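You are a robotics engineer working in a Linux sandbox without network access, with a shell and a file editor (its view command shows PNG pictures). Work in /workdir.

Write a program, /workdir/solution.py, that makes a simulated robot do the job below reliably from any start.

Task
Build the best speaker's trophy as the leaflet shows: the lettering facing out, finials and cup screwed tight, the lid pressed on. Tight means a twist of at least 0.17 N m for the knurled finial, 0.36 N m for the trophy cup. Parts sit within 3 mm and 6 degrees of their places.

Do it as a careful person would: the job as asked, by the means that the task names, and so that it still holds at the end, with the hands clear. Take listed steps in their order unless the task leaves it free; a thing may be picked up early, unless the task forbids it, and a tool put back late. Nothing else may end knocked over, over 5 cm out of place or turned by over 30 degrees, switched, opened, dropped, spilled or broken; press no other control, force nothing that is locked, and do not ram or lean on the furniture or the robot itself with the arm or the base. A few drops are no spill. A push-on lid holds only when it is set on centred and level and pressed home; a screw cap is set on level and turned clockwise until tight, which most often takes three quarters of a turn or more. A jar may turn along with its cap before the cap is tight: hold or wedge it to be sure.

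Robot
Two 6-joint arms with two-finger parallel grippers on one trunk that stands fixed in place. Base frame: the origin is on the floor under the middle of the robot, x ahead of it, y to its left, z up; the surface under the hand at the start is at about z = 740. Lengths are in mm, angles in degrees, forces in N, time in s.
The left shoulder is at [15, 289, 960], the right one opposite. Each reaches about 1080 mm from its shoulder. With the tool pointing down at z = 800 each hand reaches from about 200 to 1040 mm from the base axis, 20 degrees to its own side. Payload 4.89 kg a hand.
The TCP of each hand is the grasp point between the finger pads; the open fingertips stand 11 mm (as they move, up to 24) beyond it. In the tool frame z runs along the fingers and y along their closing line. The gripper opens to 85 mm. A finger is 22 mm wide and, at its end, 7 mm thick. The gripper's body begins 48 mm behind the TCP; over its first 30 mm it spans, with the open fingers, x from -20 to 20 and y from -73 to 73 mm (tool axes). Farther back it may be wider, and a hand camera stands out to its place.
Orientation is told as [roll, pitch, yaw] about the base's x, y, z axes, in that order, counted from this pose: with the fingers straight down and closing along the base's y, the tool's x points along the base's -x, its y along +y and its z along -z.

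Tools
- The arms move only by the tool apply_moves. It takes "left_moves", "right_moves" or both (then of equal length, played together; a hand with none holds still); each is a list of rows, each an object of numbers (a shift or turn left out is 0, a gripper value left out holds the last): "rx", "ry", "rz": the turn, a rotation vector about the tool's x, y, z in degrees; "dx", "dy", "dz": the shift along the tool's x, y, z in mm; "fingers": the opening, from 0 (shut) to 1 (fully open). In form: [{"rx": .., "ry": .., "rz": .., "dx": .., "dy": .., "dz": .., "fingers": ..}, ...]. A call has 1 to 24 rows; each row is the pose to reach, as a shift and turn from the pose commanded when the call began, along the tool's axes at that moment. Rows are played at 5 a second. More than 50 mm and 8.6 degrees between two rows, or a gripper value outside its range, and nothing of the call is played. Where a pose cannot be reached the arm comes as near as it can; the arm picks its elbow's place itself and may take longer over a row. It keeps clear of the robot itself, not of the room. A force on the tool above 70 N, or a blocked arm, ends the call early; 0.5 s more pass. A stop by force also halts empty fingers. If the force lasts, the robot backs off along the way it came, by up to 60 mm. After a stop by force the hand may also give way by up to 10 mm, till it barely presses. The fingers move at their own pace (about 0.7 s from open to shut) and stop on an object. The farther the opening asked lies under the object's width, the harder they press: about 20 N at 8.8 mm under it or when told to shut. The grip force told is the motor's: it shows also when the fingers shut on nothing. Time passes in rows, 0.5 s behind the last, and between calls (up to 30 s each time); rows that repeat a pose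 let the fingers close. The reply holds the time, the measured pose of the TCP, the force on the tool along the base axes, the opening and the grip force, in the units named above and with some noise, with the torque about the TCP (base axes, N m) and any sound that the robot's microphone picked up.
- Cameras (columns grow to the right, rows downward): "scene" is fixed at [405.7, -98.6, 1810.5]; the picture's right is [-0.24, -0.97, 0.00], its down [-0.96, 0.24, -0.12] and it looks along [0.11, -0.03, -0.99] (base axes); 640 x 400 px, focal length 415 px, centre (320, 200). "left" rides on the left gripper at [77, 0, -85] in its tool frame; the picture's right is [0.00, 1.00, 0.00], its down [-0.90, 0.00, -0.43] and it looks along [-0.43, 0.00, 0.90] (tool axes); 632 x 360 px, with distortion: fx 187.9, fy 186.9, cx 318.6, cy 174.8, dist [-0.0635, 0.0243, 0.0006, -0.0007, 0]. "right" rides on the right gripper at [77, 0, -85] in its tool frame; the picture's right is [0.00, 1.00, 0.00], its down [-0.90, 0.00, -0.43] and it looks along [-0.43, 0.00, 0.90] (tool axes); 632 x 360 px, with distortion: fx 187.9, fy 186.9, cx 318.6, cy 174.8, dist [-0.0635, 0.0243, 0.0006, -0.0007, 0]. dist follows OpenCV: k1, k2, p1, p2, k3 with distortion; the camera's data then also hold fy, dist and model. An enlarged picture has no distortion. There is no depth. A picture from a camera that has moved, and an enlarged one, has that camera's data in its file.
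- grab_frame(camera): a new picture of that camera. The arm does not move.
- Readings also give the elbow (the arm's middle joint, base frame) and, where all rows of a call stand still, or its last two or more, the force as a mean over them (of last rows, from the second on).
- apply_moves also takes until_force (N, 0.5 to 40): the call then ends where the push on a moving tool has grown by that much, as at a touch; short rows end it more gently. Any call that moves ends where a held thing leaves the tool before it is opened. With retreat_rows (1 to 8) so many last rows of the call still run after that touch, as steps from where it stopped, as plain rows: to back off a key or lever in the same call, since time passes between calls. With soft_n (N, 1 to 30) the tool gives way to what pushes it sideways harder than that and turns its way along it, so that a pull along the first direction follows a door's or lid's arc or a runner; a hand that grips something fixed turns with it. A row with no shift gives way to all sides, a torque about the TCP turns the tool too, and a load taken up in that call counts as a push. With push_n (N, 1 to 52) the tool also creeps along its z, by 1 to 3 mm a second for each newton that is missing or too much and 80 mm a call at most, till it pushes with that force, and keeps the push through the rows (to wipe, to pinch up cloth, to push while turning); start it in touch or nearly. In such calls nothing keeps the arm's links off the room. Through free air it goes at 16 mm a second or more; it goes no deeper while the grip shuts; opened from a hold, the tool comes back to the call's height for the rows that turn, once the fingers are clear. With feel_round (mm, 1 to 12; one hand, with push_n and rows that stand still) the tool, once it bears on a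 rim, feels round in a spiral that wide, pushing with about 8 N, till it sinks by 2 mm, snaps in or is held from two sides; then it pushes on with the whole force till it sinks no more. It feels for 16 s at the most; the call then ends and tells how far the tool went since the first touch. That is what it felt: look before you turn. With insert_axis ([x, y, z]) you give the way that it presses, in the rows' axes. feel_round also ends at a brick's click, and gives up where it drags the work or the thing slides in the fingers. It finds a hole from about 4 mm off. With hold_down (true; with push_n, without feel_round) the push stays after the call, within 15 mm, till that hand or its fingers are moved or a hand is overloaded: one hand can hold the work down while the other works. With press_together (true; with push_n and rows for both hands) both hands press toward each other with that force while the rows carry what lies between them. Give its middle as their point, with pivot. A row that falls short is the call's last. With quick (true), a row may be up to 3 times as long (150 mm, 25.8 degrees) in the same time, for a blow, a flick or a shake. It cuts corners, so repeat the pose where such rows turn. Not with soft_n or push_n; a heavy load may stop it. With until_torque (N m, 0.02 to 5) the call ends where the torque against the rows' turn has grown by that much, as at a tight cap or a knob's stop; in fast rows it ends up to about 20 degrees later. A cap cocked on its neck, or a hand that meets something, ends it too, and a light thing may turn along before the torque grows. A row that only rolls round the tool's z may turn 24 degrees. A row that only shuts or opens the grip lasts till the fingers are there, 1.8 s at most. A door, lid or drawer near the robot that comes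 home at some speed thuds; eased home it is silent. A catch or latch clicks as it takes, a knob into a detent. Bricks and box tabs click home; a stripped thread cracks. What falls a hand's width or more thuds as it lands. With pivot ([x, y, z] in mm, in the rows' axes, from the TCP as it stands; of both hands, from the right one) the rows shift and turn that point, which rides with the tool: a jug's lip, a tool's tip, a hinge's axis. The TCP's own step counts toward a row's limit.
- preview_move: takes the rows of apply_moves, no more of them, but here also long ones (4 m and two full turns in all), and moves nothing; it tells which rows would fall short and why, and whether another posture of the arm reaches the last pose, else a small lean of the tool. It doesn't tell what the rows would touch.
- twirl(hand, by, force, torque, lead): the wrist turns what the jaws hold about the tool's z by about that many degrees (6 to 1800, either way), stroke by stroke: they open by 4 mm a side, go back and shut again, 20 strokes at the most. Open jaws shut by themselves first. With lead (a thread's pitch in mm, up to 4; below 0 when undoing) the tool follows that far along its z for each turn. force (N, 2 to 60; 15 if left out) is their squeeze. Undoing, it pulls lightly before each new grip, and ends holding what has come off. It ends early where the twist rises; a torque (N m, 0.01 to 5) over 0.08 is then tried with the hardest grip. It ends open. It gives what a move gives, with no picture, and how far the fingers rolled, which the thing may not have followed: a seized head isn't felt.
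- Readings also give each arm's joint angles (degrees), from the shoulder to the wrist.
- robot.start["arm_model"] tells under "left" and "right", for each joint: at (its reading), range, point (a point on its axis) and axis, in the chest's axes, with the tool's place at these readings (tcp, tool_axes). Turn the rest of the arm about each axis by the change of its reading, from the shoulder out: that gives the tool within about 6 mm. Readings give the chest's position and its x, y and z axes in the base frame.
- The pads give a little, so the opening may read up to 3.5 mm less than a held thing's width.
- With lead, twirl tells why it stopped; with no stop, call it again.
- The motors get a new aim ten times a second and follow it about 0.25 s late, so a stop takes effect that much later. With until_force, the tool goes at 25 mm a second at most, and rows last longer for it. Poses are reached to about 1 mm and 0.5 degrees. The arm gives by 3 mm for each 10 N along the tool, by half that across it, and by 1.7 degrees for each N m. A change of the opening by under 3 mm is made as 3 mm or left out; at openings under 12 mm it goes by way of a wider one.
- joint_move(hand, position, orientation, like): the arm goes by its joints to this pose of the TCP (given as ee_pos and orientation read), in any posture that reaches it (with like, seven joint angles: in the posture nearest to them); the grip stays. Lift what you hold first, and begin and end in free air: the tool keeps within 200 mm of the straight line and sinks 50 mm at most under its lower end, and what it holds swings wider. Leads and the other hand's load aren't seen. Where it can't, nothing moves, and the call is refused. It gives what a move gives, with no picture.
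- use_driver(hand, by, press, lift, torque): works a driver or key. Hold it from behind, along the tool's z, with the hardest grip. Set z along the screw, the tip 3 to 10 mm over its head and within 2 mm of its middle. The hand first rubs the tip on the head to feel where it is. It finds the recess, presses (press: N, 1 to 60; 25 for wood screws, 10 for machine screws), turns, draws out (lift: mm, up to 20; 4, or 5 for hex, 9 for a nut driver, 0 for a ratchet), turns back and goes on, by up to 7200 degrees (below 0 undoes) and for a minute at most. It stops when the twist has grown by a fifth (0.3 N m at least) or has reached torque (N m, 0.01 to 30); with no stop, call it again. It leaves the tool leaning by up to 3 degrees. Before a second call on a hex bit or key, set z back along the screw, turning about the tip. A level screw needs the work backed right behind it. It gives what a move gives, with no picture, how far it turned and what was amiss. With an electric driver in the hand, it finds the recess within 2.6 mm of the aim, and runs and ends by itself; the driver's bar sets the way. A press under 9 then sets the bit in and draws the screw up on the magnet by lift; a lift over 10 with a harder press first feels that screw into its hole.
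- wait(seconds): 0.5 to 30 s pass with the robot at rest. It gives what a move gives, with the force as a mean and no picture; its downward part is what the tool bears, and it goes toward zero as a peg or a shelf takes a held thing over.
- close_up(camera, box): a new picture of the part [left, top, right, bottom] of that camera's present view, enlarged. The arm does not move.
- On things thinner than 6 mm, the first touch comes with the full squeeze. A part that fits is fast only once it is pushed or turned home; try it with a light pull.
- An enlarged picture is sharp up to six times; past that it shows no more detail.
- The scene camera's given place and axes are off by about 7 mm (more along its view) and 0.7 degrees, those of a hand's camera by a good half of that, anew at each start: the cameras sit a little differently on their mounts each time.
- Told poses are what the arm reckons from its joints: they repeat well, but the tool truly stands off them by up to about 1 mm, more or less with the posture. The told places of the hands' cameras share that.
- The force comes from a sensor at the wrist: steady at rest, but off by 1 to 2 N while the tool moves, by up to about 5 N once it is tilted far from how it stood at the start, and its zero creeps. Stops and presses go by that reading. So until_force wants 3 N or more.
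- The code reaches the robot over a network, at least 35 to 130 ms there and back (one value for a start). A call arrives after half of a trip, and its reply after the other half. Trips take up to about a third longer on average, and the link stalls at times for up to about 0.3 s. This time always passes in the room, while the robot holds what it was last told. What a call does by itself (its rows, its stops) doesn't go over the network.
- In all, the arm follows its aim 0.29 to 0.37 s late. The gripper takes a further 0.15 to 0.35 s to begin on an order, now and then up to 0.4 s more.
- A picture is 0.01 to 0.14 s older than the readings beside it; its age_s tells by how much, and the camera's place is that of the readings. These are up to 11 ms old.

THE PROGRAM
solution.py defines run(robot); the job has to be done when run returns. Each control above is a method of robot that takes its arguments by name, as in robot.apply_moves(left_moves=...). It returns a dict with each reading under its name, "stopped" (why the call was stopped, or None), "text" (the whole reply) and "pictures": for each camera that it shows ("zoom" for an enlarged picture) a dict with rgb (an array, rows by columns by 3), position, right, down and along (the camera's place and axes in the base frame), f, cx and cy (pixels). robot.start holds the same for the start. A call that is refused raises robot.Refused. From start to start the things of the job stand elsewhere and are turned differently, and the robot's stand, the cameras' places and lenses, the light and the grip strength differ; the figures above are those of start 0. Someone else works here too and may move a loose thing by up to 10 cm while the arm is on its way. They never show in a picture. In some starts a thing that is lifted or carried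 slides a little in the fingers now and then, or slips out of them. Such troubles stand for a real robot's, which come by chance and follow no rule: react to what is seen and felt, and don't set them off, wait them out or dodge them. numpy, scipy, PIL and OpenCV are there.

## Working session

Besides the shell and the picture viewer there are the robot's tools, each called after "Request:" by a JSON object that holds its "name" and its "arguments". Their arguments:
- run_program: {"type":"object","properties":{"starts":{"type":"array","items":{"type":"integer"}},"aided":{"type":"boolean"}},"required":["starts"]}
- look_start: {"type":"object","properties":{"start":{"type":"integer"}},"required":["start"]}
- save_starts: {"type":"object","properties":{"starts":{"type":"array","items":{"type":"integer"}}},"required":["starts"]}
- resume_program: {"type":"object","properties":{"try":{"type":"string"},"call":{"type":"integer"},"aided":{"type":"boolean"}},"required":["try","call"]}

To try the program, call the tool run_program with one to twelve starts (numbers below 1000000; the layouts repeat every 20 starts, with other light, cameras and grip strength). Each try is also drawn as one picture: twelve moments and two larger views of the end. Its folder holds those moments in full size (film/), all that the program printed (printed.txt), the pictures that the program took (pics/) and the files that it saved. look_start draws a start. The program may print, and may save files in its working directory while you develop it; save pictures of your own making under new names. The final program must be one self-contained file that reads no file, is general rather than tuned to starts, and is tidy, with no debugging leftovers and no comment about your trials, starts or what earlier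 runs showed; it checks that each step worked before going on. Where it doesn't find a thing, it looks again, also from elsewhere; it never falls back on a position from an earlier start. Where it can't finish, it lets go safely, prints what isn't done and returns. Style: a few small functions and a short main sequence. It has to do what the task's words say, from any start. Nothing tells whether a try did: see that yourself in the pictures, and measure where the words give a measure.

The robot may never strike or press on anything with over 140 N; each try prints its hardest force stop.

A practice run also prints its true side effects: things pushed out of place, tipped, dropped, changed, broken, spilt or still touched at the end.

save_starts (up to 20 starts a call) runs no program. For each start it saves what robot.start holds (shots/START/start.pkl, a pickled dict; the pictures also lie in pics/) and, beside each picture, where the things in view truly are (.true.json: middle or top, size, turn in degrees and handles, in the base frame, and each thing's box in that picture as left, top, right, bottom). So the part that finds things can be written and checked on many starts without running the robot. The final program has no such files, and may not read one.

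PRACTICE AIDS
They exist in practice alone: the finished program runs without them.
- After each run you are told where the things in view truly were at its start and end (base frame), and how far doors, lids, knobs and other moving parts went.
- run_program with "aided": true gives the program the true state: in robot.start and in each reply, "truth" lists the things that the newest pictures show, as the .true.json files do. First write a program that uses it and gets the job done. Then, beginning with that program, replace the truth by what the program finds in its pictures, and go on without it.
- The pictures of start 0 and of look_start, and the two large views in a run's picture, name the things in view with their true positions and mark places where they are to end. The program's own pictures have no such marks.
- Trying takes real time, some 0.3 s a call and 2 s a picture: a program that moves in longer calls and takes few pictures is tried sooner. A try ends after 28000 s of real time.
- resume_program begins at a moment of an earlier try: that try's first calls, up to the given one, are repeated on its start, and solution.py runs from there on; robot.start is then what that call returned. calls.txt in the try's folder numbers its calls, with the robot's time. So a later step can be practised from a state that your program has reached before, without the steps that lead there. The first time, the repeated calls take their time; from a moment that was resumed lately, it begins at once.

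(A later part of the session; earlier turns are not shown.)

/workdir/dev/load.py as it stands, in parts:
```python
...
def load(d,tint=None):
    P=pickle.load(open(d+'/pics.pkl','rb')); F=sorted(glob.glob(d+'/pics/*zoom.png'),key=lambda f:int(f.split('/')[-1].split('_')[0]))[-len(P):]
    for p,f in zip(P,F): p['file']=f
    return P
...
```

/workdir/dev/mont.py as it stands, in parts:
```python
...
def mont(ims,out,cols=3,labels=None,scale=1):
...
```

```bash
cd /workdir && for f in build.py dbg.py x2.py x3.py load.py brief.sh held.py t3.py tfind.py mont.py; do echo "=== $f"; cat dev/$f; done
```

```text
=== build.py
import glob,sys
parts=sorted(glob.glob('/workdir/src/*.py'))
src=''.join(open(f).read() for f in parts)
open('/workdir/dev/sol.py','w').write(src)
extra=''.join('\n\n'+open(f).read() for f in sys.argv[1:])
open('/workdir/solution.py','w').write(src+extra)
=== dbg.py
import pickle, time, traceback, re
CALL=[0]
np.set_printoptions(precision=2, suppress=True, linewidth=200)
LOG = open('log.txt', 'w')
PICS = []
NAMES = {'trophy base':'base','plate holder':'holder','column foot':'foot','trophy column':'column','marble shelf':'shelf','short riser':'riser','knurled finial':'finial','trophy cup':'cup','trophy lid':'lid','engraved plate':'plate','speech bubble':'bubble'}
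def log(*a):
    print(*a, file=LOG, flush=True)
def draw(view, items, name):
    im = np.clip(view.rgb, 0, 255).astype(np.uint8).copy()
    for shape, T, col in items:
        for u, v in view.outline(shape, T, (), 5)[2]:
            im[int(round(v)), int(round(u))] = col
    cv2.imwrite(name, im[..., ::-1])
COUNT = [0]
def note(tag, *a):
    if a and isinstance(a[0], Thing):
        thing, view, T, score = a
        COUNT[0] += 1
        name = f'n{COUNT[0]:03d}_{tag}_{thing.name}.jpg'
        draw(view, [(thing.shape, T, (255, 0, 255))], name)
        log('  #', name, 'score %.2f' % score, 'at', twist(T)[:3], 'delta', twist(inv(thing.T) @ T))
    else:
        log('  #', tag, *a)
_read = Hand.read
def read(self, reply):
    _read(self, reply)
    extra = [l for l in reply['text'].split('\n') if not l.startswith(('left', 'right', 'chest', 't:', 'force stops')) and l.strip() and 'truth' not in l and 'stops so far' not in l]
    text = ' | '.join(extra).replace('(right hand): ', '').replace('the force on the tool changed by as much as was asked', 'TOUCH')
    text = re.sub(r'; the commanded pose [^|]*', '', text)
    CALL[0] += 1
    log('t%.1f' % reply['t'], ' '.join('%.1f' % v for v in bearing(self.T)), 'g%.1f/%.0f' % (self.gap, reply[self.side + '_gripper_force']), 'F', ' '.join('%.1f' % v for v in self.force), 'Q', ' '.join('%.2f' % v for v in self.torque), 'j%.0f' % self.roll, ('!! ' + text[:500]) if text else '')
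    return reply
Hand.read = read
_picture = Hand.picture
def picture(self, box):
    reply = self.robot.close_up(camera=self.side, box=[int(side) for side in box])
    p = reply['pictures']['zoom']
    PICS.append(dict(pic={k: v for k, v in p.items() if k != 'rgb'}, n=len(PICS), T=self.T, gap=self.gap, truth=reply.get('truth'), t=reply.get('t'), mount=self.lens.mount, scale=self.lens.scale))
    pickle.dump(PICS, open('pics.pkl', 'wb'))
    return View(p, self.lens)
Hand.picture = picture
def true_things(truth):
    return [Thing(NAMES[t['name']], pose(t['centre'][:2] + [t['foot_top_z'][0]], (0, 0, t['yaw']))) for t in truth if t['name'] in NAMES]
=== x2.py
import random
def survey_pics(hand):
    hand.move(aimed((465, -120, 1200), 0, 5), gap=85); hand.rest(); hand.picture([128, 10, 508, 224])
    for x, y, tilt in ((420, -340, -20), (690, -340, -5), (690, 50, -5), (420, 50, -20)):
        hand.move(facing(np.array([x, y, 760]), 0, tilt, 520)); hand.rest(); hand.picture([208, 104, 428, 228])

def own_screw(hand, step, torque, push):
    for stroke in range(4):
        total = 0
        while hand.roll < 170 - 40:
            n = int(min(170 - hand.roll, 96) / 12)
            ok = hand.play([hand.T @ spin(12 * i) for i in range(1, n + 1)], push_n=push, until_torque=torque)
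            total += 12 * n
            if not ok:
                hand.rest()
                return True
        hand.open_to(step.width + 14 if step.name != 'cup' else 85)
        z = hand.T[2, 3]
        back = 180 if step.name == 'cup' else 288
        if step.name == 'cup': hand.play([raised(hand.T, 30)])
        hand.play([hand.T @ spin(-back * i / 14) for i in range(1, 15)])
        if step.name == 'cup': hand.play([raised(hand.T, (z - hand.T[2, 3]) * i / 5) for i in (1, 2, 3, 4, 5, 5)], until_force=6)
        hand.open_to(0)

def run(robot):
    Hand(robot, 'left').move(aimed((380, 470, 1100), 0))
    hand = Hand(robot, 'right'); bench = Bench(hand)
    survey_pics(hand)
    bench.things = true_things(robot.start['truth'])
    bench.trophy = [t for t in bench.things if t.name == 'base'][0]
    bench.measure()
    log('mount', twist(hand.lens.mount), hand.lens.scale, bench.table)
    for k, step in enumerate(STEPS):
        log('=====', step)
        for attempt in range(3):
            try:
                thing, held = bench.pick(step)
                place = bench.put(step, thing, held)
                break
            except Trouble as e:
                print(step.name, e); log('TROUBLE', e)
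                hand.move(raised(hand.T, 100), gap=85)
                survey_pics(hand)
                seen = PICS[-5]['truth']
                log('truth', [(t['name'], t['centre'], t['tilt'], t['foot_top_z']) for t in seen if NAMES.get(t['name']) == step.name])
                loose = [t for t in seen if t['foot_top_z'][0] < 748 and t['name'] != 'trophy base' and t['tilt'] < 5]
                bench.things = [bench.trophy] + true_things(loose)
                if not any(t.name == step.name for t in bench.things): return
        else:
            return
        if k == 7:
            own_screw(hand, step, 0.24, 5)
        if k == 8:
            for i in range(2):
                r = hand.read(robot.twirl(hand='right', by=720, force=25, torque=0.24, lead=1))
                if r['stopped'] or 'twist' in r['text']: break
        if k == 10:
            own_screw(hand, step, 0.48, 10)
            hand.open_to(85)
        if k == 11:
            hand.open_to(70); hand.play([raised(hand.T, 35), raised(hand.T, 70)]); hand.open_to(0)
            hand.move(raised(hand.T, -40), step=1.5, until_force=5)
            for f in (10, 20, 30, 40, 48):
                hand.play([hand.T] * 5, push_n=f)
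            hand.play([raised(hand.T, 30)])
        bench.let_go(step, thing, place)
        if k in (7, 8, 10):
            y = hand.roll - 30
            hand.play([hand.T @ spin(-y * i / 14) for i in range(1, 15)])
        pickle.dump(dict(things=[(t.name, t.T) for t in bench.things], lens=hand.lens.__dict__, table=bench.table), open(f'state{k}.pkl', 'wb'))
    hand.move(raised(hand.T, 60), gap=85)
    point = moved(bench.trophy.T, (0, 0, 130))
    for side in ((-80, 25, 350), (0, 25, 350), (80, 25, 350)):
        hand.move(facing(point, *side)); hand.look(point, 300)
=== x3.py
def roll(hand, angle, pace=24, gap=None, shift=(0, 0, 0), **guards):
    n = int(np.ceil(abs(angle) / pace))
    T = hand.T
    return hand.play(([T] if gap is not None else []) + [pose(np.array(shift) * min(1, i / 2)) @ T @ spin(angle * i / n) for i in range(1, n + 1)], gap, **guards)

def screw(hand, step, low, slow_last):
    turned = 0; phi = 0
    for stroke in range(16):
        a = 171 - hand.roll
        j = hand.roll
        ok = roll(hand, a, 24 if (not slow_last or turned < slow_last) else 8, gap=0, push_n=3, until_torque=low)
        turned += hand.roll - j
        log('  # turned', round(turned), 'z', hand.T[2, 3])
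        if not ok: return
        back = hand.roll + 171
        if step.name == 'cup':
            while abs(wrapped(phi + back, 180)) > 40: back -= 2
            phi = wrapped(phi + back, 180)
        roll(hand, -back, gap=step.width + 10 if step.name != 'cup' else 85, shift=np.r_[hand.force[:2] * 0.1, 0.3 * hand.force[2]])

def curve(hand, n, da, top):
    for i in range(n):
        if hand.roll > 172:
            roll(hand, -180, gap=85); hand.open_to(0)
        hand.play([hand.T @ spin(da)] + [hand.T @ spin(da)] * 2)
        if abs(hand.torque[2]) > top: break

def run(robot):
    hand = Hand(robot, 'right'); bench = Bench(hand)
    hand.lens.mount, hand.lens.scale, hand.lens.tint, bench.table = np.array(STATE['mount']), STATE['scale'], np.array(STATE['tint']), STATE['table']
    bench.things = [Thing(n, np.array(T)) for n, T in STATE['things']]
    bench.trophy = [t for t in bench.things if t.name == 'base'][0]
    for s in STEPS[:7]: bench.trophy.shape = bench.trophy.shape.joined(SHAPES[s.name], pose(s.place))
    for k, step in enumerate(STEPS):
        if k < 7: continue
        log('=====', step)
        thing, held = bench.pick(step)
        place = bench.put(step, thing, held)
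        if k == 7:
            screw(hand, step, 0.07, 2300)
            curve(hand, 14, 3, 0.45)
        if k == 8:
            screw(hand, step, 0.07, 0)
            hand.rest()
            hand.read(robot.twirl(hand='right', by=200, force=25, torque=0.24, lead=1))
        if k == 10:
            screw(hand, step, 0.12, 0)
            curve(hand, 14, 3, 0.7)
            hand.open_to(85)
        if k == 11:
            for f in (5, 10, 15, 20, 30, 40, 48):
                hand.play([hand.T] * 5, push_n=f)
            hand.play([raised(hand.T, 6)]);
        bench.let_go(step, thing, place)
        if k in (7, 8, 10):
            roll(hand, 30 - hand.roll)
    hand.move(raised(hand.T, 60), gap=85)
    point = moved(bench.trophy.T, (0, 0, 130))
    for side in ((-80, 25, 350), (0, 25, 350)):
        hand.move(facing(point, *side)); hand.look(point, 270)
=== load.py
import pickle,glob,sys,time
from sol import *
from mont import mont
from PIL import Image
np.set_printoptions(precision=2,suppress=True,linewidth=220)
NAMES = {'trophy base':'base','plate holder':'holder','column foot':'foot','trophy column':'column','marble shelf':'shelf','short riser':'riser','knurled finial':'finial','trophy cup':'cup','trophy lid':'lid','engraved plate':'plate','speech bubble':'bubble'}
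def load(d,tint=None):
    P=pickle.load(open(d+'/pics.pkl','rb')); F=sorted(glob.glob(d+'/pics/*zoom.png'),key=lambda f:int(f.split('/')[-1].split('_')[0]))[-len(P):]
    for p,f in zip(P,F): p['file']=f
    return P
def view(p,lens):
    return View(dict(p['pic'],rgb=np.array(Image.open(p['file']).convert('RGB'))),lens)
def lens_of(P,cal=True):
    lens=Lens(); view(P[0],lens)
    if cal: lens.mount,lens.scale=P[-1]['mount'],P[-1]['scale']
    return lens
def truth(p):
    return [(NAMES[t['name']],pose(t['centre'][:2]+[t['foot_top_z'][0]],(0,0,t['yaw'])),t) for t in p['truth'] if t['name'] in NAMES]
def draw(v,items,scale=1):
    im=np.clip(v.rgb,0,255).astype(np.uint8)
    im=cv2.resize(im,None,fx=scale,fy=scale,interpolation=cv2.INTER_CUBIC)
    for shape,T,*o in items:
        for u,w in v.outline(shape,T,o[0] if o else (),4)[2]:
            im[int((w+.5)*scale),int((u+.5)*scale)]=(255,0,255)
    return im
=== brief.sh
#!/bin/bash
# brief log: notes and events only
grep -E '#|=====|mount|!!|TROUBLE' $1/log.txt | sed -E 's/\.jpg score//; s/ at \[[^]]*\]//; s/Step\(name=//; s/, place.*//; s/ +/ /g; s/delta //' | cut -c1-${2:-170}
=== held.py
import sys,pickle,glob
from sol import *
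np.set_printoptions(precision=1,suppress=True,linewidth=200)
for d in sys.argv[1:]:
    P=pickle.load(open(d+'/pics.pkl','rb')); last=None; row=''
    for p in P:
        if not p['truth']: continue
        c=sorted([(norm(np.array(t['centre'])-p['T'][:3,3]),i) for i,t in enumerate(p['truth']) if t['name'] not in('trophy base','leaflet','plate holder')])
        if not c: continue
        t=p['truth'][c[0][1]]
        w={'engraved plate':4,'speech bubble':8,'column foot':40,'trophy column':30,'marble shelf':52,'knurled finial':25,'short riser':34,'trophy cup':53,'trophy lid':55}.get(t['name'],-9)
        if abs(p['gap']-w)>4 or c[0][0]>70:
            last=None; continue
        if last!=t['name']: row+='\n'+t['name'].split()[-1]+':'
        last=t['name']; v=moved(inv(p['T']),t['centre'])
        row+=' [%d: %.0f %.0f t%d g%.1f]'%(p['n'],v[0],v[2],t['tilt'],p['gap'])
    print(d,row)
=== t3.py
from load import *
W={'plate':4,'bubble':8,'foot':40,'column':30,'shelf':52,'finial':25,'riser':34,'cup':53,'lid':22}
res={}
for d in sys.argv[1:]:
    P=load(d); lens=lens_of(P)
    if '010' in d:
        exec(open('dev/st8.py').read()); lens.tint=np.array(STATE['tint'])
    for p in P:
        c=sorted([(norm(np.array(t['centre'])-p['T'][:3,3]),n,T,t) for n,T,t in truth(p) if n in W and abs(W[n]-p['gap'])<4],key=lambda c:c[0])
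        if not c or c[0][0]>70 or p['pic']['f']<400 and c[0][1] not in('shelf',): continue
        _,n,T,t=c[0]
        if n=='shelf' and p['pic']['cy']>130: continue
        T[2,3]=t['centre'][2]-SHAPES[n].points[:,2].max()/2+(lens_table:=0.3)
        v=view(p,lens); H=p['T']; sh=SHAPES[n]
        others=[(gripper(round(p['gap']))[0],H)]+[(SHAPES['base'],B) for m,B,_ in truth(p) if m=='base']
        t0=time.time()
        S=search([v],sh,[pose((0,0,-7))@T],16,others,H[:3,[0,2]].T*[[0.5],[1]])
        F,sf=fit([v],sh,S,(3,1,3,.2,.3,.2),others,H)
        G,sg=fit([v],sh,T,(1.5,1,.2,.2,.2,.2),others,H)
        dl=lambda A:(moved(inv(H),moved(A,sh.middle))-moved(inv(H),moved(T,sh.middle)))
        res.setdefault(n,[]).append('%s.%d free %s %.2f tight %s %.2f %.1fs'%(d[-2:],p['n'],dl(F).round(1),sf,dl(G).round(1),sg,time.time()-t0))
for n in res:
    print(n); print('\n'.join('  '+' | '.join(res[n][i:i+3]) for i in range(0,len(res[n]),3)))
=== tfind.py
from sol import *; from mont import *; import time
np.set_printoptions(precision=2,suppress=True,linewidth=200)
N={'trophy base':'base','plate holder':'holder','column foot':'foot','trophy column':'column','marble shelf':'shelf','short riser':'riser','knurled finial':'finial','trophy cup':'cup','trophy lid':'lid'}
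shapes=dict(SHAPES); shapes['holder']=SHAPES['holder'].joined(SHAPES['plate'],pose((-32,0,4))).joined(SHAPES['bubble'],pose((50,0,4)))
wanted='base holder foot foot column column shelf riser finial finial cup lid'.split()
for s in range(20,32):
    t0=time.time()
    d=pickle.load(open(f'runs/006_start{s}/log.pkl','rb')); lens=Lens()
    V=[View(d['log'][0]['pic'],lens)]
    F=[f for n in set(wanted) for f in sightings(V,n,shapes[n],np.eye(4),740)]
    tk=best_apart(F,shapes,wanted); row=''
    for t in d['truth']:
        if t['name'] not in N: continue
        n=N[t['name']]; c=[(norm(T[:2,3]-t['centre'][:2]),wrapped(heading(T)-t['yaw'],SYMMETRY.get(n,1)),[f[0] for f in F if f[2] is T][0]) for m,T in tk if m==n]
        c=min(c) if c else None
        rival=max([f[0] for f in F if f[1]!=n and norm(f[2][:2,3]-t['centre'][:2])<30]+[0])
        row+=f' {n[:3]}:'+(f'{c[2]:.2f}/{rival:.2f}' if c and c[0]<12 and abs(c[1])<6 else f'BAD{c}')
    print(s,row,round(time.time()-t0,1))
=== mont.py
import sys,pickle,glob,numpy as np
from PIL import Image,ImageDraw
def mont(ims,out,cols=3,labels=None,scale=1):
    ims=[Image.fromarray(i) if isinstance(i,np.ndarray) else i for i in ims]
    if scale!=1: ims=[i.resize((int(i.width*scale),int(i.height*scale)),Image.LANCZOS) for i in ims]
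    w=max(i.width for i in ims)+4;h=max(i.height for i in ims)+4
    W=Image.new('RGB',(w*cols,h*((len(ims)+cols-1)//cols)))
    for j,i in enumerate(ims):
        W.paste(i,(w*(j%cols),h*(j//cols)))
        ImageDraw.Draw(W).text((w*(j%cols)+3,h*(j//cols)+3),str(labels[j] if labels else j),fill=(255,0,0))
    W.save(out)
if __name__=='__main__':
    mont([Image.open(f).convert('RGB') for f in sys.argv[3:]],sys.argv[1],int(sys.argv[2]),[f.split('/')[-1] for f in sys.argv[3:]])
```

```bash
cd /workdir && ls runs/009_start20 runs/009_start20/pics | head -80; ls shots/0 shots/0/pics; cat shots/0/pics/000_scene.true.json | head -c 2500
```

```text
runs/009_start20:
calls.txt
film
film.png
log.txt
n001_sight_plate.jpg
n002_sight_plate.jpg
n003_sight_plate.jpg
pics
pics.pkl
printed.txt
solution.py

runs/009_start20/pics:
000_left.json
000_left.png
000_right.json
000_right.png
000_scene.json
000_scene.png
005_zoom.json
005_zoom.png
008_zoom.json
008_zoom.png
012_zoom.json
012_zoom.png
016_zoom.json
016_zoom.png
019_zoom.json
019_zoom.png
023_zoom.json
023_zoom.png
027_zoom.json
027_zoom.png
030_zoom.json
030_zoom.png
034_zoom.json
034_zoom.png
038_zoom.json
038_zoom.png
041_zoom.json
041_zoom.png
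046_zoom.json
046_zoom.png
051_zoom.json
051_zoom.png
055_zoom.json
055_zoom.png
058_zoom.json
058_zoom.png
062_zoom.json
062_zoom.png
065_zoom.json
065_zoom.png
069_zoom.json
069_zoom.png
074_zoom.json
074_zoom.png
077_zoom.json
077_zoom.png
081_zoom.json
081_zoom.png
085_zoom.json
085_zoom.png
088_zoom.json
088_zoom.png
092_zoom.json
092_zoom.png
097_zoom.json
097_zoom.png
100_zoom.json
100_zoom.png
104_zoom.json
104_zoom.png
107_zoom.json
107_zoom.png
111_zoom.json
111_zoom.png
shots/0:
pics
start.pkl

shots/0/pics:
000_left.json
000_left.png
000_left.true.json
000_right.json
000_right.png
000_right.true.json
000_scene.json
000_scene.png
000_scene.true.json
{"time_s": 0.0, "things": [{"name": "trophy base", "centre": [630.0, -147.0, 806.0], "size": [170.0, 90.0, 132.0], "yaw": -80.0, "tilt": 0, "foot_top_z": [740.0, 872.0], "box": [280, 130, 354, 187]}, {"name": "engraved plate", "centre": [754.0, -151.0, 761.0], "size": [70.0, 4.0, 34.0], "yaw": -85.0, "tilt": 0, "foot_top_z": [744.0, 778.0], "box": [295, 106, 321, 118]}, {"name": "speech bubble", "centre": [761.0, -232.0, 771.0], "size": [44.0, 8.0, 54.0], "yaw": -85.0, "tilt": 0, "foot_top_z": [744.0, 798.0], "box": [330, 95, 347, 106]}, {"name": "column foot", "centre": [454.0, -45.0, 745.0], "size": [40.0, 40.0, 10.0], "yaw": 59.0, "tilt": 0, "foot_top_z": [740.0, 750.0], "box": [286, 226, 301, 241]}, {"name": "trophy column", "centre": [458.0, 41.0, 774.0], "size": [30.0, 30.0, 68.0], "yaw": 145.0, "tilt": 0, "foot_top_z": [740.0, 808.0], "box": [251, 233, 267, 245]}, {"name": "column foot", "centre": [470.0, -154.0, 745.0], "size": [40.0, 40.0, 10.0], "yaw": 67.0, "tilt": 0, "foot_top_z": [740.0, 750.0], "box": [326, 210, 341, 226]}, {"name": "trophy column", "centre": [591.0, 126.0, 774.0], "size": [30.0, 30.0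, 68.0], "yaw": 146.0, "tilt": 0, "foot_top_z": [740.0, 808.0], "box": [207, 189, 224, 202]}, {"name": "marble shelf", "centre": [721.0, 67.0, 762.0], "size": [150.0, 52.0, 45.0], "yaw": 122.0, "tilt": 0, "foot_top_z": [740.0, 785.0], "box": [203, 117, 258, 171]}, {"name": "short riser", "centre": [650.0, -295.0, 751.0], "size": [34.0, 34.0, 22.0], "yaw": -70.0, "tilt": 0, "foot_top_z": [740.0, 762.0], "box": [364, 132, 377, 147]}, {"name": "knurled finial", "centre": [677.0, -385.0, 753.0], "size": [25.0, 25.0, 26.0], "yaw": -76.0, "tilt": 0, "foot_top_z": [740.0, 766.0], "box": [396, 117, 406, 128]}, {"name": "knurled finial", "centre": [498.0, -415.0, 753.0], "size": [25.0, 25.0, 26.0], "yaw": 44.0, "tilt": 0, "foot_top_z": [740.0, 766.0], "box": [423, 180, 434, 190]}, {"name": "trophy cup", "centre": [624.0, -507.0, 769.0], "size": [79.0, 53.0, 58.0], "yaw": -18.0, "tilt": 0, "foot_top_z": [740.0, 798.0], "box": [446, 134, 460, 143]}, {"name": "trophy lid", "centre": [562.0, -312.0, 769.0], "size": [55.0, 55.0, 58.0], "yaw": 46.0, "tilt": 0, "foot_top_z": [740.0, 798.0], "box": [374, 160, 395, 181]}, {"name": "plate holder", "centre": [757.0, -183.0, 748.0], "size": [160.0, 44.0, 16.0], "yaw": -85.0, "tilt": 0, "foot_top_z": [740.0, 756.0], "box": [289, 93, 351, 128]}]}
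```

View /workdir/start0/pics/000_scene.png

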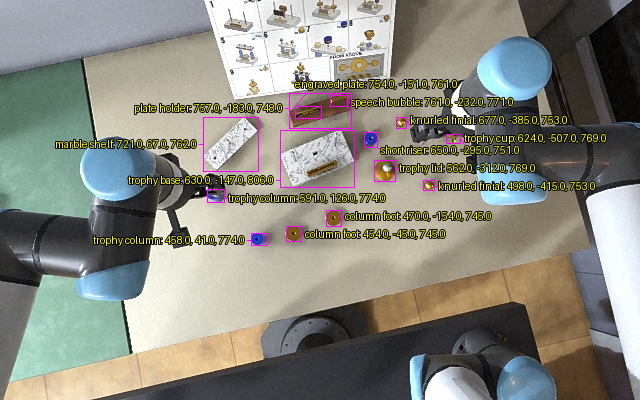

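```bash
cd /workdir && export OMP_NUM_THREADS=1 && python dev/mont.py tmp/s.png 2 runs/009_start20/pics/0{05,08,12,16,19,23}_zoom.png && python dev/mont.py tmp/s2.png 2 $(ls runs/009_start23/pics/*zoom.png | head -6)
```

```text
(no output)
```

View /workdir/tmp/s.png

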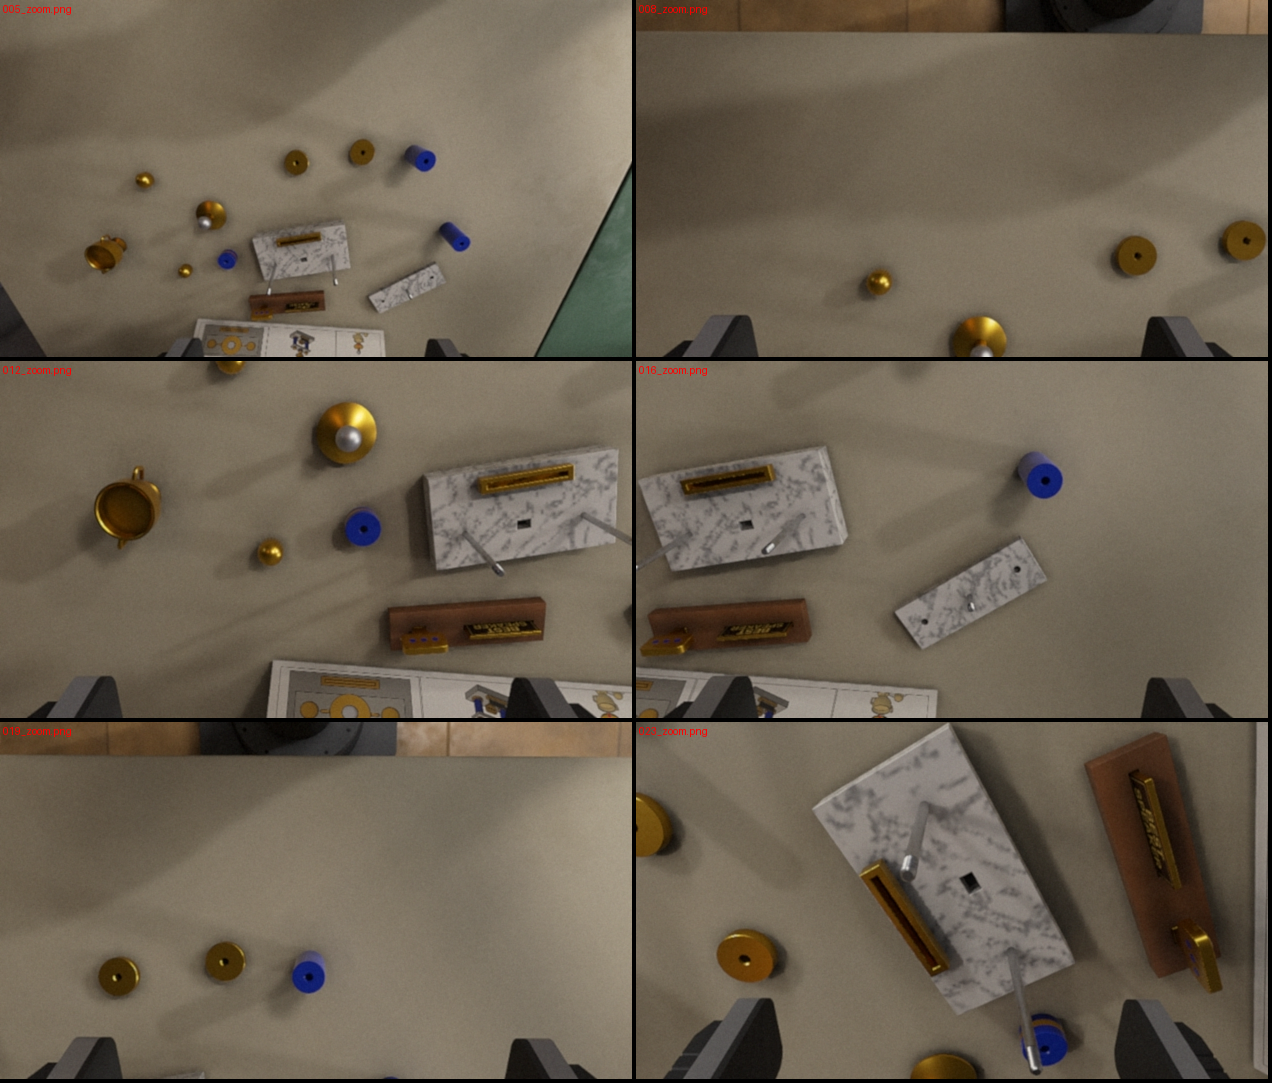

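```bash
cd /workdir && export OMP_NUM_THREADS=1 && ls runs/006_start20/pics runs/006_start20; python - <<'E'
import sys; sys.path.insert(0,'dev')
from mont import *
ims=[]
for s in range(20,32):
    d=pickle.load(open(f'runs/006_start{s}/log.pkl','rb'))
    ims.append(d['log'][0]['pic']['rgb'])
mont(ims,'tmp/s.png',3,scale=0.75)
E
```

```text
runs/006_start20:
calls.txt
film
film.png
log.pkl
pics
printed.txt
solution.py

runs/006_start20/pics:
000_left.json
000_left.png
000_right.json
000_right.png
000_scene.json
000_scene.png
004_zoom.json
004_zoom.png
005_right.json
005_right.png
009_zoom.json
009_zoom.png
012_zoom.json
012_zoom.png
016_zoom.json
016_zoom.png
019_zoom.json
019_zoom.png
023_zoom.json
023_zoom.png
027_zoom.json
027_zoom.png
```

View /workdir/tmp/s.png

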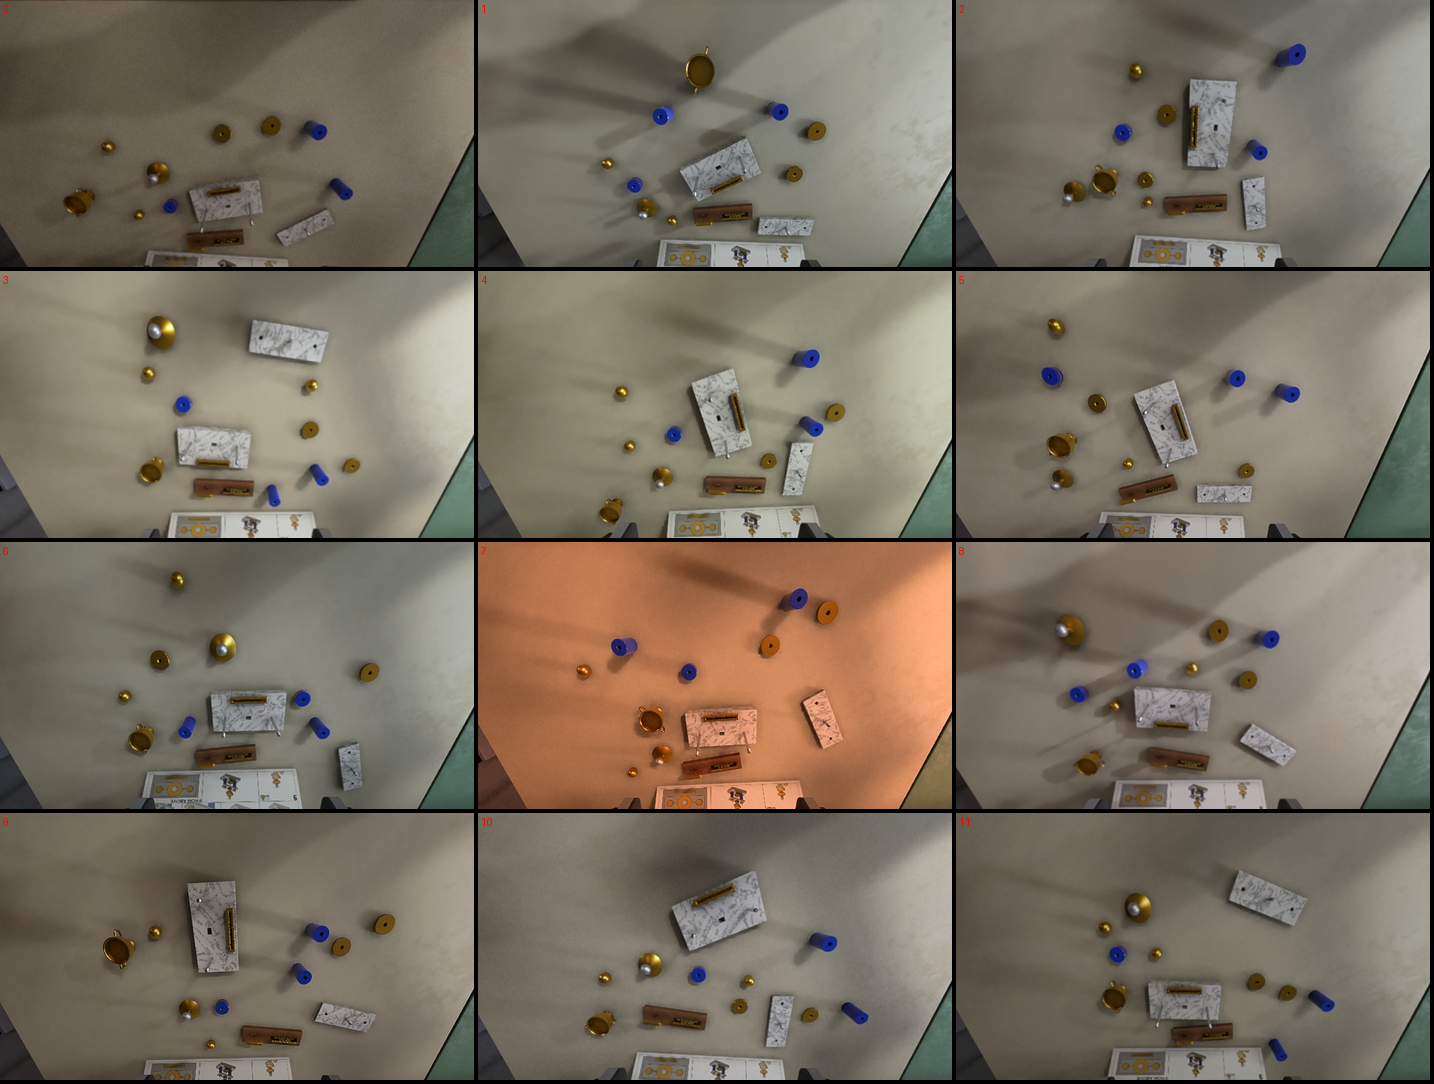

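```bash
cd /workdir && tail -25 runs/009_start23/log.txt | cut -c1-400; tail -5 runs/009_start23/printed.txt; tail -3 runs/009_start23/calls.txt | cut -c1-600
```

```text
t99.0 685.6 -206.2 793.2 87.2 -0.0 0.0 g8.0/26 F 0.3 -0.3 0.3 Q 0.04 0.03 0.02 j-80 
t100.1 685.6 -206.2 793.2 87.2 -0.0 0.0 g8.0/25 F 0.4 -0.2 0.3 Q 0.04 0.05 0.02 j-80 
  # n010_heldtight_bubble.jpg score 0.98 at [ 686.72 -206.06  743.95] delta [-0.14  1.11 -0.11 -0.02 -0.    0.02]
  # n011_heldfree_bubble.jpg score 0.94 at [ 686.77 -203.58  742.31] delta [-2.62  1.02 -1.75 -0.09  2.2   0.08]
t102.1 685.6 -206.3 823.0 87.2 -0.0 0.0 g8.0/26 F 0.0 -0.3 -0.5 Q 0.03 -0.02 -0.02 j-80 
t103.2 685.5 -206.3 822.9 87.2 -0.0 0.0 g8.0/26 F -0.2 -0.2 -0.5 Q 0.02 -0.03 -0.02 j-80 
  # n012_heldtight_bubble.jpg score 0.95 at [ 686.39 -206.28  773.74] delta [-0.    0.79 -0.13 -0.01 -0.02  0.01]
  # n013_heldfree_bubble.jpg score 0.93 at [ 686.55 -202.79  772.1 ] delta [-3.49  0.76 -1.76 -0.02  3.5   0.09]
t104.7 685.5 -206.3 822.9 87.2 -0.0 0.0 g8.0/26 F 0.0 -0.2 -0.5 Q 0.02 0.00 -0.01 j-80 
t109.5 603.2 -186.5 955.3 -29.1 0.4 -0.0 g8.0/26 F 0.1 -0.1 -0.4 Q 0.00 0.02 0.01 j39 
t112.8 557.4 -175.2 842.7 -93.9 -0.1 0.1 g8.0/26 F -0.1 -0.1 -0.6 Q 0.00 0.00 0.03 j106 
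t113.9 557.4 -175.1 842.9 -93.9 -0.1 0.0 g8.0/26 F -0.1 0.1 -0.4 Q -0.02 -0.02 0.03 j106 
  # n014_heldtight_bubble.jpg score 0.91 at [ 558.03 -175.73  793.42] delta [-0.51 -0.58 -0.14  0.03  0.    0.06]
  # n015_heldfree_bubble.jpg score 0.91 at [ 557.83 -176.52  792.1 ] delta [-1.31 -0.44 -1.45  0.16 -0.11  0.08]
t115.4 557.4 -175.2 842.9 -93.9 -0.1 0.0 g8.0/25 F -0.1 0.0 -0.3 Q -0.01 -0.02 0.02 j106 
  # n016_trophy_base.jpg score 0.84 at [ 569.6  -177.01  740.05] delta [ 0.01 -0.06 -0.02  0.01  0.01  0.05]
t117.5 556.7 -174.7 821.5 -94.4 -0.0 0.0 g8.0/26 F 0.0 -0.4 0.3 Q 0.04 -0.01 0.01 j107 
t119.8 557.2 -175.6 812.7 -94.4 -0.0 0.0 g8.0/25 F -0.2 -0.3 -0.5 Q 0.02 -0.03 0.02 j107 
t121.7 557.0 -175.9 805.2 -93.9 -0.2 -0.4 g8.0/26 F 0.2 -1.2 0.0 Q 0.08 0.05 0.01 j106 
  # seated -0.3272448450253478
t123.0 557.0 -175.9 805.2 -93.9 -0.2 -0.5 g22.0/0 F 0.1 -0.6 0.2 Q 0.09 0.02 0.01 j106 
t124.2 557.0 -175.9 805.2 -93.9 -0.2 -0.5 g22.0/0 F 0.3 -0.4 0.0 Q 0.06 0.07 0.02 j106 
t125.3 556.7 -175.9 865.3 -94.0 -0.2 -0.4 g22.0/0 F 0.0 -0.4 -0.2 Q 0.03 -0.01 -0.01 j106 
===== Step(name='foot', place=(-55, 12, 28), entry=104, tip=1.3, width=40, tilt=28)
t130.1 623.1 148.9 920.6 11.6 -25.2 0.0 g62.0/0 F -0.3 -1.1 0.5 Q 0.20 -0.04 -0.02 j20 
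           ~~~~~~~~~~~~^^
Refused: row 1 steps farther than a row can; nothing moved
84 124.2 s wait
85 125.3 s apply_moves
86 130.1 s apply_moves
```

```bash
cd /workdir && dev/brief.sh runs/009_start21 200 | head -150
```

```text
mount [-4.17 -3.14 -5.24 -0.39 0.1 -0.18] 1.0016455832352649 740.0726954395336
===== 'plate'
 # n001_sight_plate 0.91 [-0.53 -0.68 0. 0. 0. 0.22]
 # n002_heldtight_plate 0.85 [ 0.31 -1.01 -0.01 0.13 0.01 0.1 ]
 # n003_heldfree_plate 0.88 [ 11.88 -0.55 -15.91 0.04 -12.08 0.03]
 # n004_heldtight_plate 0.93 [ 0.08 -1.06 -0.02 0.15 0.01 0.09]
 # n005_heldfree_plate 0.93 [ 4.58 -0.59 -15.36 0.18 3.67 0.15]
 # n006_heldtight_plate 0.84 [ 0.08 1.11 0.01 0.09 -0.02 0.34]
 # n007_heldfree_plate 0.82 [-6.27 1.11 8.15 0.4 11.76 0.63]
 # n008_trophy_base 0.90 [-0.68 -0.17 0.07 -0.01 -0.01 -0.03]
t84.8 585.1 -96.1 816.0 116.3 11.4 -0.1 g4.1/38 F -0.3 0.4 -0.1 Q -0.04 0.02 0.01 j-102 !! stopped in row 4 TOUCH
 # blocked 13.018904776188492
t97.5 580.2 -86.5 815.6 116.7 11.3 -0.3 g4.1/38 F -2.7 -2.9 6.8 Q -0.27 0.17 -0.02 j-101 !! the right tool went since the first touch: [-5.1, 9.6, -0.4]
 # felt 12.618904776188515
t98.6 580.2 -86.7 815.4 116.8 11.8 -0.5 g4.1/38 F -0.6 0.1 -0.4 Q 0.01 0.07 -0.02 j-102 !! stopped in row 3 TOUCH
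===== 'bubble'
 # n009_sight_bubble 0.94 [-0.01 -0.32 -0.03 0.01 0. 0.36]
 # n010_heldtight_bubble 0.91 [ 0.63 -1.5 -0.03 0.04 -0.03 -0.04]
 # n011_heldfree_bubble 0.87 [ 13.24 -1.32 -8.06 -0.04 -11.9 -0.04]
 # n012_heldtight_bubble 0.90 [-0.03 -1.28 -0.1 0.05 -0.03 -0.04]
 # n013_heldfree_bubble 0.87 [ 13.58 -1.09 -5.14 0.1 -12. -0.08]
 # n014_heldtight_bubble 0.93 [ 0.78 -0.21 -0.03 0.06 -0.03 -0.03]
 # n015_heldfree_bubble 0.91 [ 5.96 -0.07 -8.44 -0.15 -0.81 0.21]
 # n016_trophy_base 0.75 [ 0.43 -0. -0. 0.02 -0. 0.09]
t140.3 547.2 -121.4 816.4 116.9 -0.9 0.4 g8.0/42 F 0.2 0.1 1.0 Q -0.02 0.01 0.02 j-98 !! stopped in row 6 TOUCH
 # seated 3.2652566484210865
===== 'foot'
 # n017_sight_foot 0.95 [ 0.73 -0.73 -0.03 0. 0. -1.58]
 # n018_heldtight_foot 0.88 [ 0.54 -0.1 0.04 0.02 -0.01 -0. ]
 # n019_heldfree_foot 0.88 [ 0.53 -0.27 -0.2 -6.6 -0.01 -0.01]
 # n020_heldtight_foot 0.88 [ 0.83 -0.35 0.2 0.02 -0. -0. ]
 # n021_heldfree_foot 0.86 [ 0.86 -0.16 -0.03 2.22 -0.01 0. ]
 # n022_heldtight_foot 0.91 [ 1.2 -0.22 -0.21 -0.02 0.01 0. ]
 # n023_heldfree_foot 0.93 [ 1.15 -0.28 -0.84 -4.1 -0.02 0.09]
 # n024_trophy_base 0.61 [ 0.41 0.46 0. -0.01 0. -0.06]
t174.6 573.4 -169.5 883.4 -48.1 -28.1 -0.4 g40.0/42 F 0.7 -0.4 -2.8 Q 0.16 0.22 0.00 j48 !! stopped in row 4 TOUCH
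t181.7 573.5 -169.6 844.6 -47.9 -27.6 -0.1 g40.0/42 F 0.0 -0.4 -3.3 Q 0.14 0.22 0.01 j48 !! stopped in row 9 TOUCH
 # seated 49.89476949043717
===== 'foot'
 # n025_sight_foot 0.95 [ 0.39 -0.92 -0.01 -0. 0. 0.67]
 # n026_heldtight_foot 0.90 [ 0.63 -0.29 0.07 -0. 0.01 0. ]
 # n027_heldfree_foot 0.88 [ 0.67 -0.26 0.04 0.68 -0.18 0.01]
 # n028_heldtight_foot 0.90 [ 0.19 -0.24 0.01 0.01 -0. -0. ]
 # n029_heldfree_foot 0.85 [ 0.35 0.41 -1. 4.98 -1.33 0.03]
 # n030_heldtight_foot 0.82 [ 0.9 -0.23 -0.43 -0.02 0.01 -0. ]
 # n031_heldfree_foot 0.84 [ 0.6 -0.29 -1.41 -4.81 1.23 -0.02]
 # n032_trophy_base 0.68 [ 0.18 -0.68 0.05 -0. -0. -0.09]
t212.8 525.5 -69.9 883.6 -33.4 -28.0 -0.6 g38.4/42 F -2.6 -3.1 0.3 Q 0.14 0.37 0.00 j45 !! stopped in row 4 TOUCH
t214.0 525.4 -70.0 883.6 -33.3 -27.9 -0.3 g38.4/42 F 0.2 -1.4 -1.3 Q 0.21 0.27 -0.03 j45 !! stopped in row 3 TOUCH
 # seated 88.62027765912319
t215.3 526.1 -69.6 883.8 -33.3 -27.9 -0.3 g53.6/0 F 0.6 -0.7 -2.9 Q 0.19 0.22 -0.02 j45 !! heard: thud
===== 'column'
 # n033_sight_column 0.89 [ 0.56 1.09 -0.07 0. 0.01 0.5 ]
 # n034_heldtight_column 0.67 [-0.46 0.6 -0.05 -0.02 0.12 0. ]
 # n035_heldfree_column 0.70 [-0.86 0.28 -1.14 0.43 -0.81 0.01]
 # n036_heldtight_column 0.68 [-0.55 0.21 -0.15 -0.05 0.08 -0. ]
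 # n037_heldfree_column 0.71 [-0.89 -0.02 -1.14 0.38 -0.79 0.01]
 # n038_heldtight_column 0.79 [-0.42 0.58 -0.11 0.04 -0.13 0. ]
 # n039_heldfree_column 0.84 [-0.64 0.47 -0.97 0.41 -0.87 0. ]
 # n040_trophy_base 0.62 [-0.28 0.98 -0.03 -0.01 -0. 0.14]
 # seated 0.14356572976248572
===== 'column'
 # n041_sight_column 0.91 [-0.13 -0.63 -0.04 -0. -0.01 1.98]
 # n042_heldtight_column 0.75 [ 0.08 -0.24 -0.03 0.02 -0.11 -0. ]
 # n043_heldfree_column 0.76 [ 0.41 -0.05 -0.97 -0.15 0.89 -0.01]
 # n044_heldtight_column 0.72 [ 0.2 -0.34 -0.21 0.07 -0.15 0. ]
 # n045_heldfree_column 0.75 [ 2.06 0.19 -6.02 -1.85 6.82 0. ]
 # n046_heldtight_column 0.75 [ 0.48 -0.66 -0.25 0.12 -0.01 0. ]
 # n047_heldfree_column 0.79 [ 1. -0.39 -1.42 -0.02 0.95 -0.1 ]
 # n048_trophy_base 0.60 [-0.52 -0.8 -0.08 -0.01 -0.01 -0.06]
t285.3 519.5 -66.7 842.1 -18.2 0.2 -0.1 g29.3/42 F -0.8 -0.2 0.7 Q 0.00 -0.06 0.01 j42 !! stopped in row 16 TOUCH
t286.5 519.5 -66.7 842.1 -18.2 0.2 -0.1 g29.3/42 F -0.3 -0.6 0.7 Q 0.05 -0.04 0.02 j42 !! stopped in row 3 TOUCH
 # seated 7.76458013509091
===== 'shelf'
 # n049_sight_shelf 0.95 [ 0.03 -0.02 0.11 -0. 0. 0.81]
 # n050_heldtight_shelf 0.96 [ 0.44 -0.35 0.49 -0.06 -0.06 0.01]
 # n051_heldfree_shelf 0.96 [ 0.54 -0.4 1.9 -0.1 0.17 0.09]
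 # n052_heldtight_shelf 0.89 [-0.29 -0.83 0.28 -0.06 -0.03 -0.01]
 # n053_heldfree_shelf 0.90 [-0.27 -0.9 1.4 -0.13 0.24 0.07]
 # n054_heldtight_shelf 0.86 [ 0.42 0.41 0.4 -0.03 -0.04 0.04]
 # n055_heldfree_shelf 0.85 [ 0.22 0.66 1.92 0.01 -0.22 0.06]
 # n056_trophy_base 0.79 [ 0.66 0.28 0. 0. -0. -0.02]
t326.5 544.8 -116.2 873.9 -63.2 -0.0 0.3 g51.9/41 F -0.4 0.4 -0.6 Q 0.01 0.01 0.02 j82 !! stopped in row 6 TOUCH
 # seated 5.900027235570519
===== 'finial'
 # n057_sight_finial 0.91 [-0.56 -0.36 -0.03 0. -0. -1.14]
 # n058_heldtight_finial 0.84 [ 0.57 -0.62 -0.1 0. -0. -0. ]
 # n059_heldfree_finial 0.80 [ 0.26 -0.71 2.25 2.5 -9.34 0. ]
 # n060_heldtight_finial 0.79 [-0.08 -0.5 -0.24 0. -0.02 0. ]
 # n061_heldfree_finial 0.79 [ 0.54 -0.12 -3.25 -2.67 10.05 0. ]
 # n062_heldtight_finial 0.75 [ 0.9 0.29 -0.09 0. -0.01 -0. ]
 # n063_heldfree_finial 0.79 [ 1.36 0.44 -0.48 0.32 -0.81 -0.1 ]
 # n064_trophy_base 0.81 [-0.09 -0.51 0.02 0.01 0.02 -0.16]
t361.2 569.0 -166.6 890.7 131.3 -0.2 0.1 g23.9/41 F -0.4 0.2 0.3 Q -0.05 -0.05 0.01 j-118 !! stopped in row 10 TOUCH
 # set on 7.964643229266699
t410.9 569.0 -166.3 883.7 74.8 0.1 0.6 g24.8/42 F 0.1 -0.3 0.5 Q 0.00 -0.09 -0.09 j-62 !! stopped in row 6 the torque grew by the amount asked
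===== 'finial'
 # n065_sight_finial 0.92 [-0.51 0.5 -0.03 -0. -0. 0.9 ]
 # n066_heldtight_finial 0.83 [ 0.09 -0.31 -0.16 0. -0.01 -0. ]
 # n067_heldfree_finial 0.83 [ 0.51 -1. -0.29 -4.81 -2.79 0.01]
 # n068_heldtight_finial 0.79 [ 0.18 -0.3 -0.15 -0. -0. -0. ]
 # n069_heldfree_finial 0.76 [ 0.52 -0.84 0.45 -6.66 -3.87 0.01]
 # n070_heldtight_finial 0.69 [ 0.82 -1.01 -0.09 0. -0. -0. ]
 # n071_heldfree_finial 0.73 [ 1.1 -1.46 -0.19 -2.33 -1.12 0. ]
 # n072_trophy_base 0.74 [-1.3 -0.37 0.05 0. -0.01 -0.19]
t450.0 521.2 -68.7 894.8 131.6 0.1 -0.4 g24.8/42 F -0.7 0.0 0.9 Q -0.04 -0.10 0.00 j-108 !! stopped in row 10 TOUCH
 # set on 11.275385869506408
t493.9 519.3 -67.9 896.1 -48.2 -0.2 0.3 g37.9/0 F -0.2 0.2 0.0 Q -0.05 -0.04 0.01 j72 !! fingers rolled: 720.0 | strokes: 5
t547.6 518.9 -68.1 903.3 -48.2 -0.1 0.7 g37.2/0 F -0.8 0.4 0.0 Q -0.06 -0.12 0.00 j72 !! fingers rolled: 720.0 | strokes: 5
===== 'riser'
 # n073_sight_riser 0.86 [-0.88 0.22 -0.01 -0.01 -0. 0.16]
 # n074_heldtight_riser 0.80 [-0.11 -0.17 -0.28 -0.16 -0.09 -0. ]
 # n075_heldfree_riser 0.83 [ 0.41 -1.32 0.48 -10.88 -6.34 0.05]
 # n076_heldtight_riser 0.75 [-0.05 -0.83 -0.3 0.1 -0.02 -0. ]
 # n077_heldfree_riser 0.86 [ 0.21 -1.64 0.79 -10.96 -6.37 0.05]
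 # n078_heldtight_riser 0.73 [-0.3 -0.9 -0.16 -0.12 -0.03 -0. ]
 # n079_heldfree_riser 0.83 [ 0.06 -2.19 0.52 -10.99 -6.38 0.04]
 # n080_trophy_base 0.53 [ 1.25 -0.54 0.06 0. 0.01 -1.46]
t582.0 549.7 -114.5 923.7 -4.9 -11.7 -0.1 g34.0/42 F -0.4 -0.6 -0.4 Q 0.09 -0.03 -0.01 j21 !! stopped in row 5 TOUCH
 # early 40.62636872478333
t583.5 549.9 -114.5 923.7 -4.9 -11.7 -0.2 g34.0/42 F -0.4 -0.9 0.3 Q 0.08 -0.03 -0.01 j21 !! stopped in row 5 TOUCH
 # blocked 40.62636872478333
t591.8 549.7 -118.2 911.8 -4.9 -11.2 -0.5 g34.0/42 F 0.6 -1.0 0.3 Q 0.08 -0.03 0.00 j21 !! the right tool went since the first touch: [0.2, -3.6, -11.7] | stopped in row 3 it sank and bears again, or 
 # felt 28.726368724783242
t592.9 550.3 -117.9 911.6 -4.9 -11.1 -0.5 g34.0/42 F 1.1 -0.7 0.4 Q 0.14 -0.06 -0.03 j21 !! stopped in row 3 TOUCH
===== 'cup'
 # n081_sight_cup 0.84 [ 0.71 0.48 0.02 -0. 0.01 0.17]
 # n082_heldtight_cup 0.79 [-0.14 0.7 0.23 -0.21 0.1 0.02]
 # n083_heldfree_cup 0.78 [-0.17 0.57 0.29 -0.37 0.19 0.01]
 # n084_heldtight_cup 0.75 [-0.31 0.52 0.02 -0.23 0.07 0.05]
 # n085_heldfree_cup 0.77 [-0.49 0.39 -0.06 -0.39 0.19 0.05]
 # n086_heldtight_cup 0.75 [-0.96 0.02 0.23 -0.18 0.1 0.02]
 # n087_heldfree_cup 0.75 [ 0.08 -0.01 -1.6 -0.18 -3.14 0.06]
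 # n088_trophy_base 0.81 [-0.13 1.02 0.08 -0.01 -0. 1.6 ]
t629.1 544.5 -116.2 948.3 131.4 0.3 -0.2 g52.8/41 F -0.4 0.2 0.9 Q -0.03 -0.07 0.02 j-113 !! stopped in row 4 TOUCH
 # set on 17.52342623635525
===== 'lid'
 # n089_sight_lid 0.89 [ 0.55 0.14 0.02 -0. 0.01 -0.33]
 # n090_heldtight_lid 0.87 [-0.19 0.47 0.22 -0.02 0.1 -0. ]
 # n091_heldfree_lid 0.85 [-0.09 0.46 0.86 -0.07 0.99 0. ]
 # n092_heldtight_lid 0.85 [-0.38 0.48 0.1 -0.01 0.14 -0. ]
 # n093_heldfree_lid 0.87 [-0.52 0.46 0.45 -0.08 1.05 -0. ]
 # n094_heldtight_lid 0.76 [-0.16 0.62 0.07 -0.03 0.12 -0. ]
 # n095_heldfree_lid 0.75 [-0.33 0.6 0.22 -0.08 0.88 -0. ]
 # n096_trophy_base 0.45 [-0.19 -0.79 0.04 0.01 -0.01 -1.03]
t741.0 544.9 -115.2 968.6 -3.9 0.1 0.1 g54.7/42 F -0.5 0.1 0.6 Q -0.03 -0.09 0.01 j22 !! stopped in row 5 TOUCH
 # early 15.427836184390799
t742.3 544.9 -115.2 968.6 -3.9 -0.0 0.1 g54.7/42 F -0.6 0.1 0.6 Q -0.01 -0.09 0.02 j22 !! stopped in row 4 TOUCH
 # set on 15.427836184390799
t752.8 545.0 -114.7 1017.6 -3.9 0.1 0.1 g0.0/28 F -0.3 0.6 0.6 Q -0.08 -0.04 0.02 j22 !! stopped in row 18 TOUCH
```

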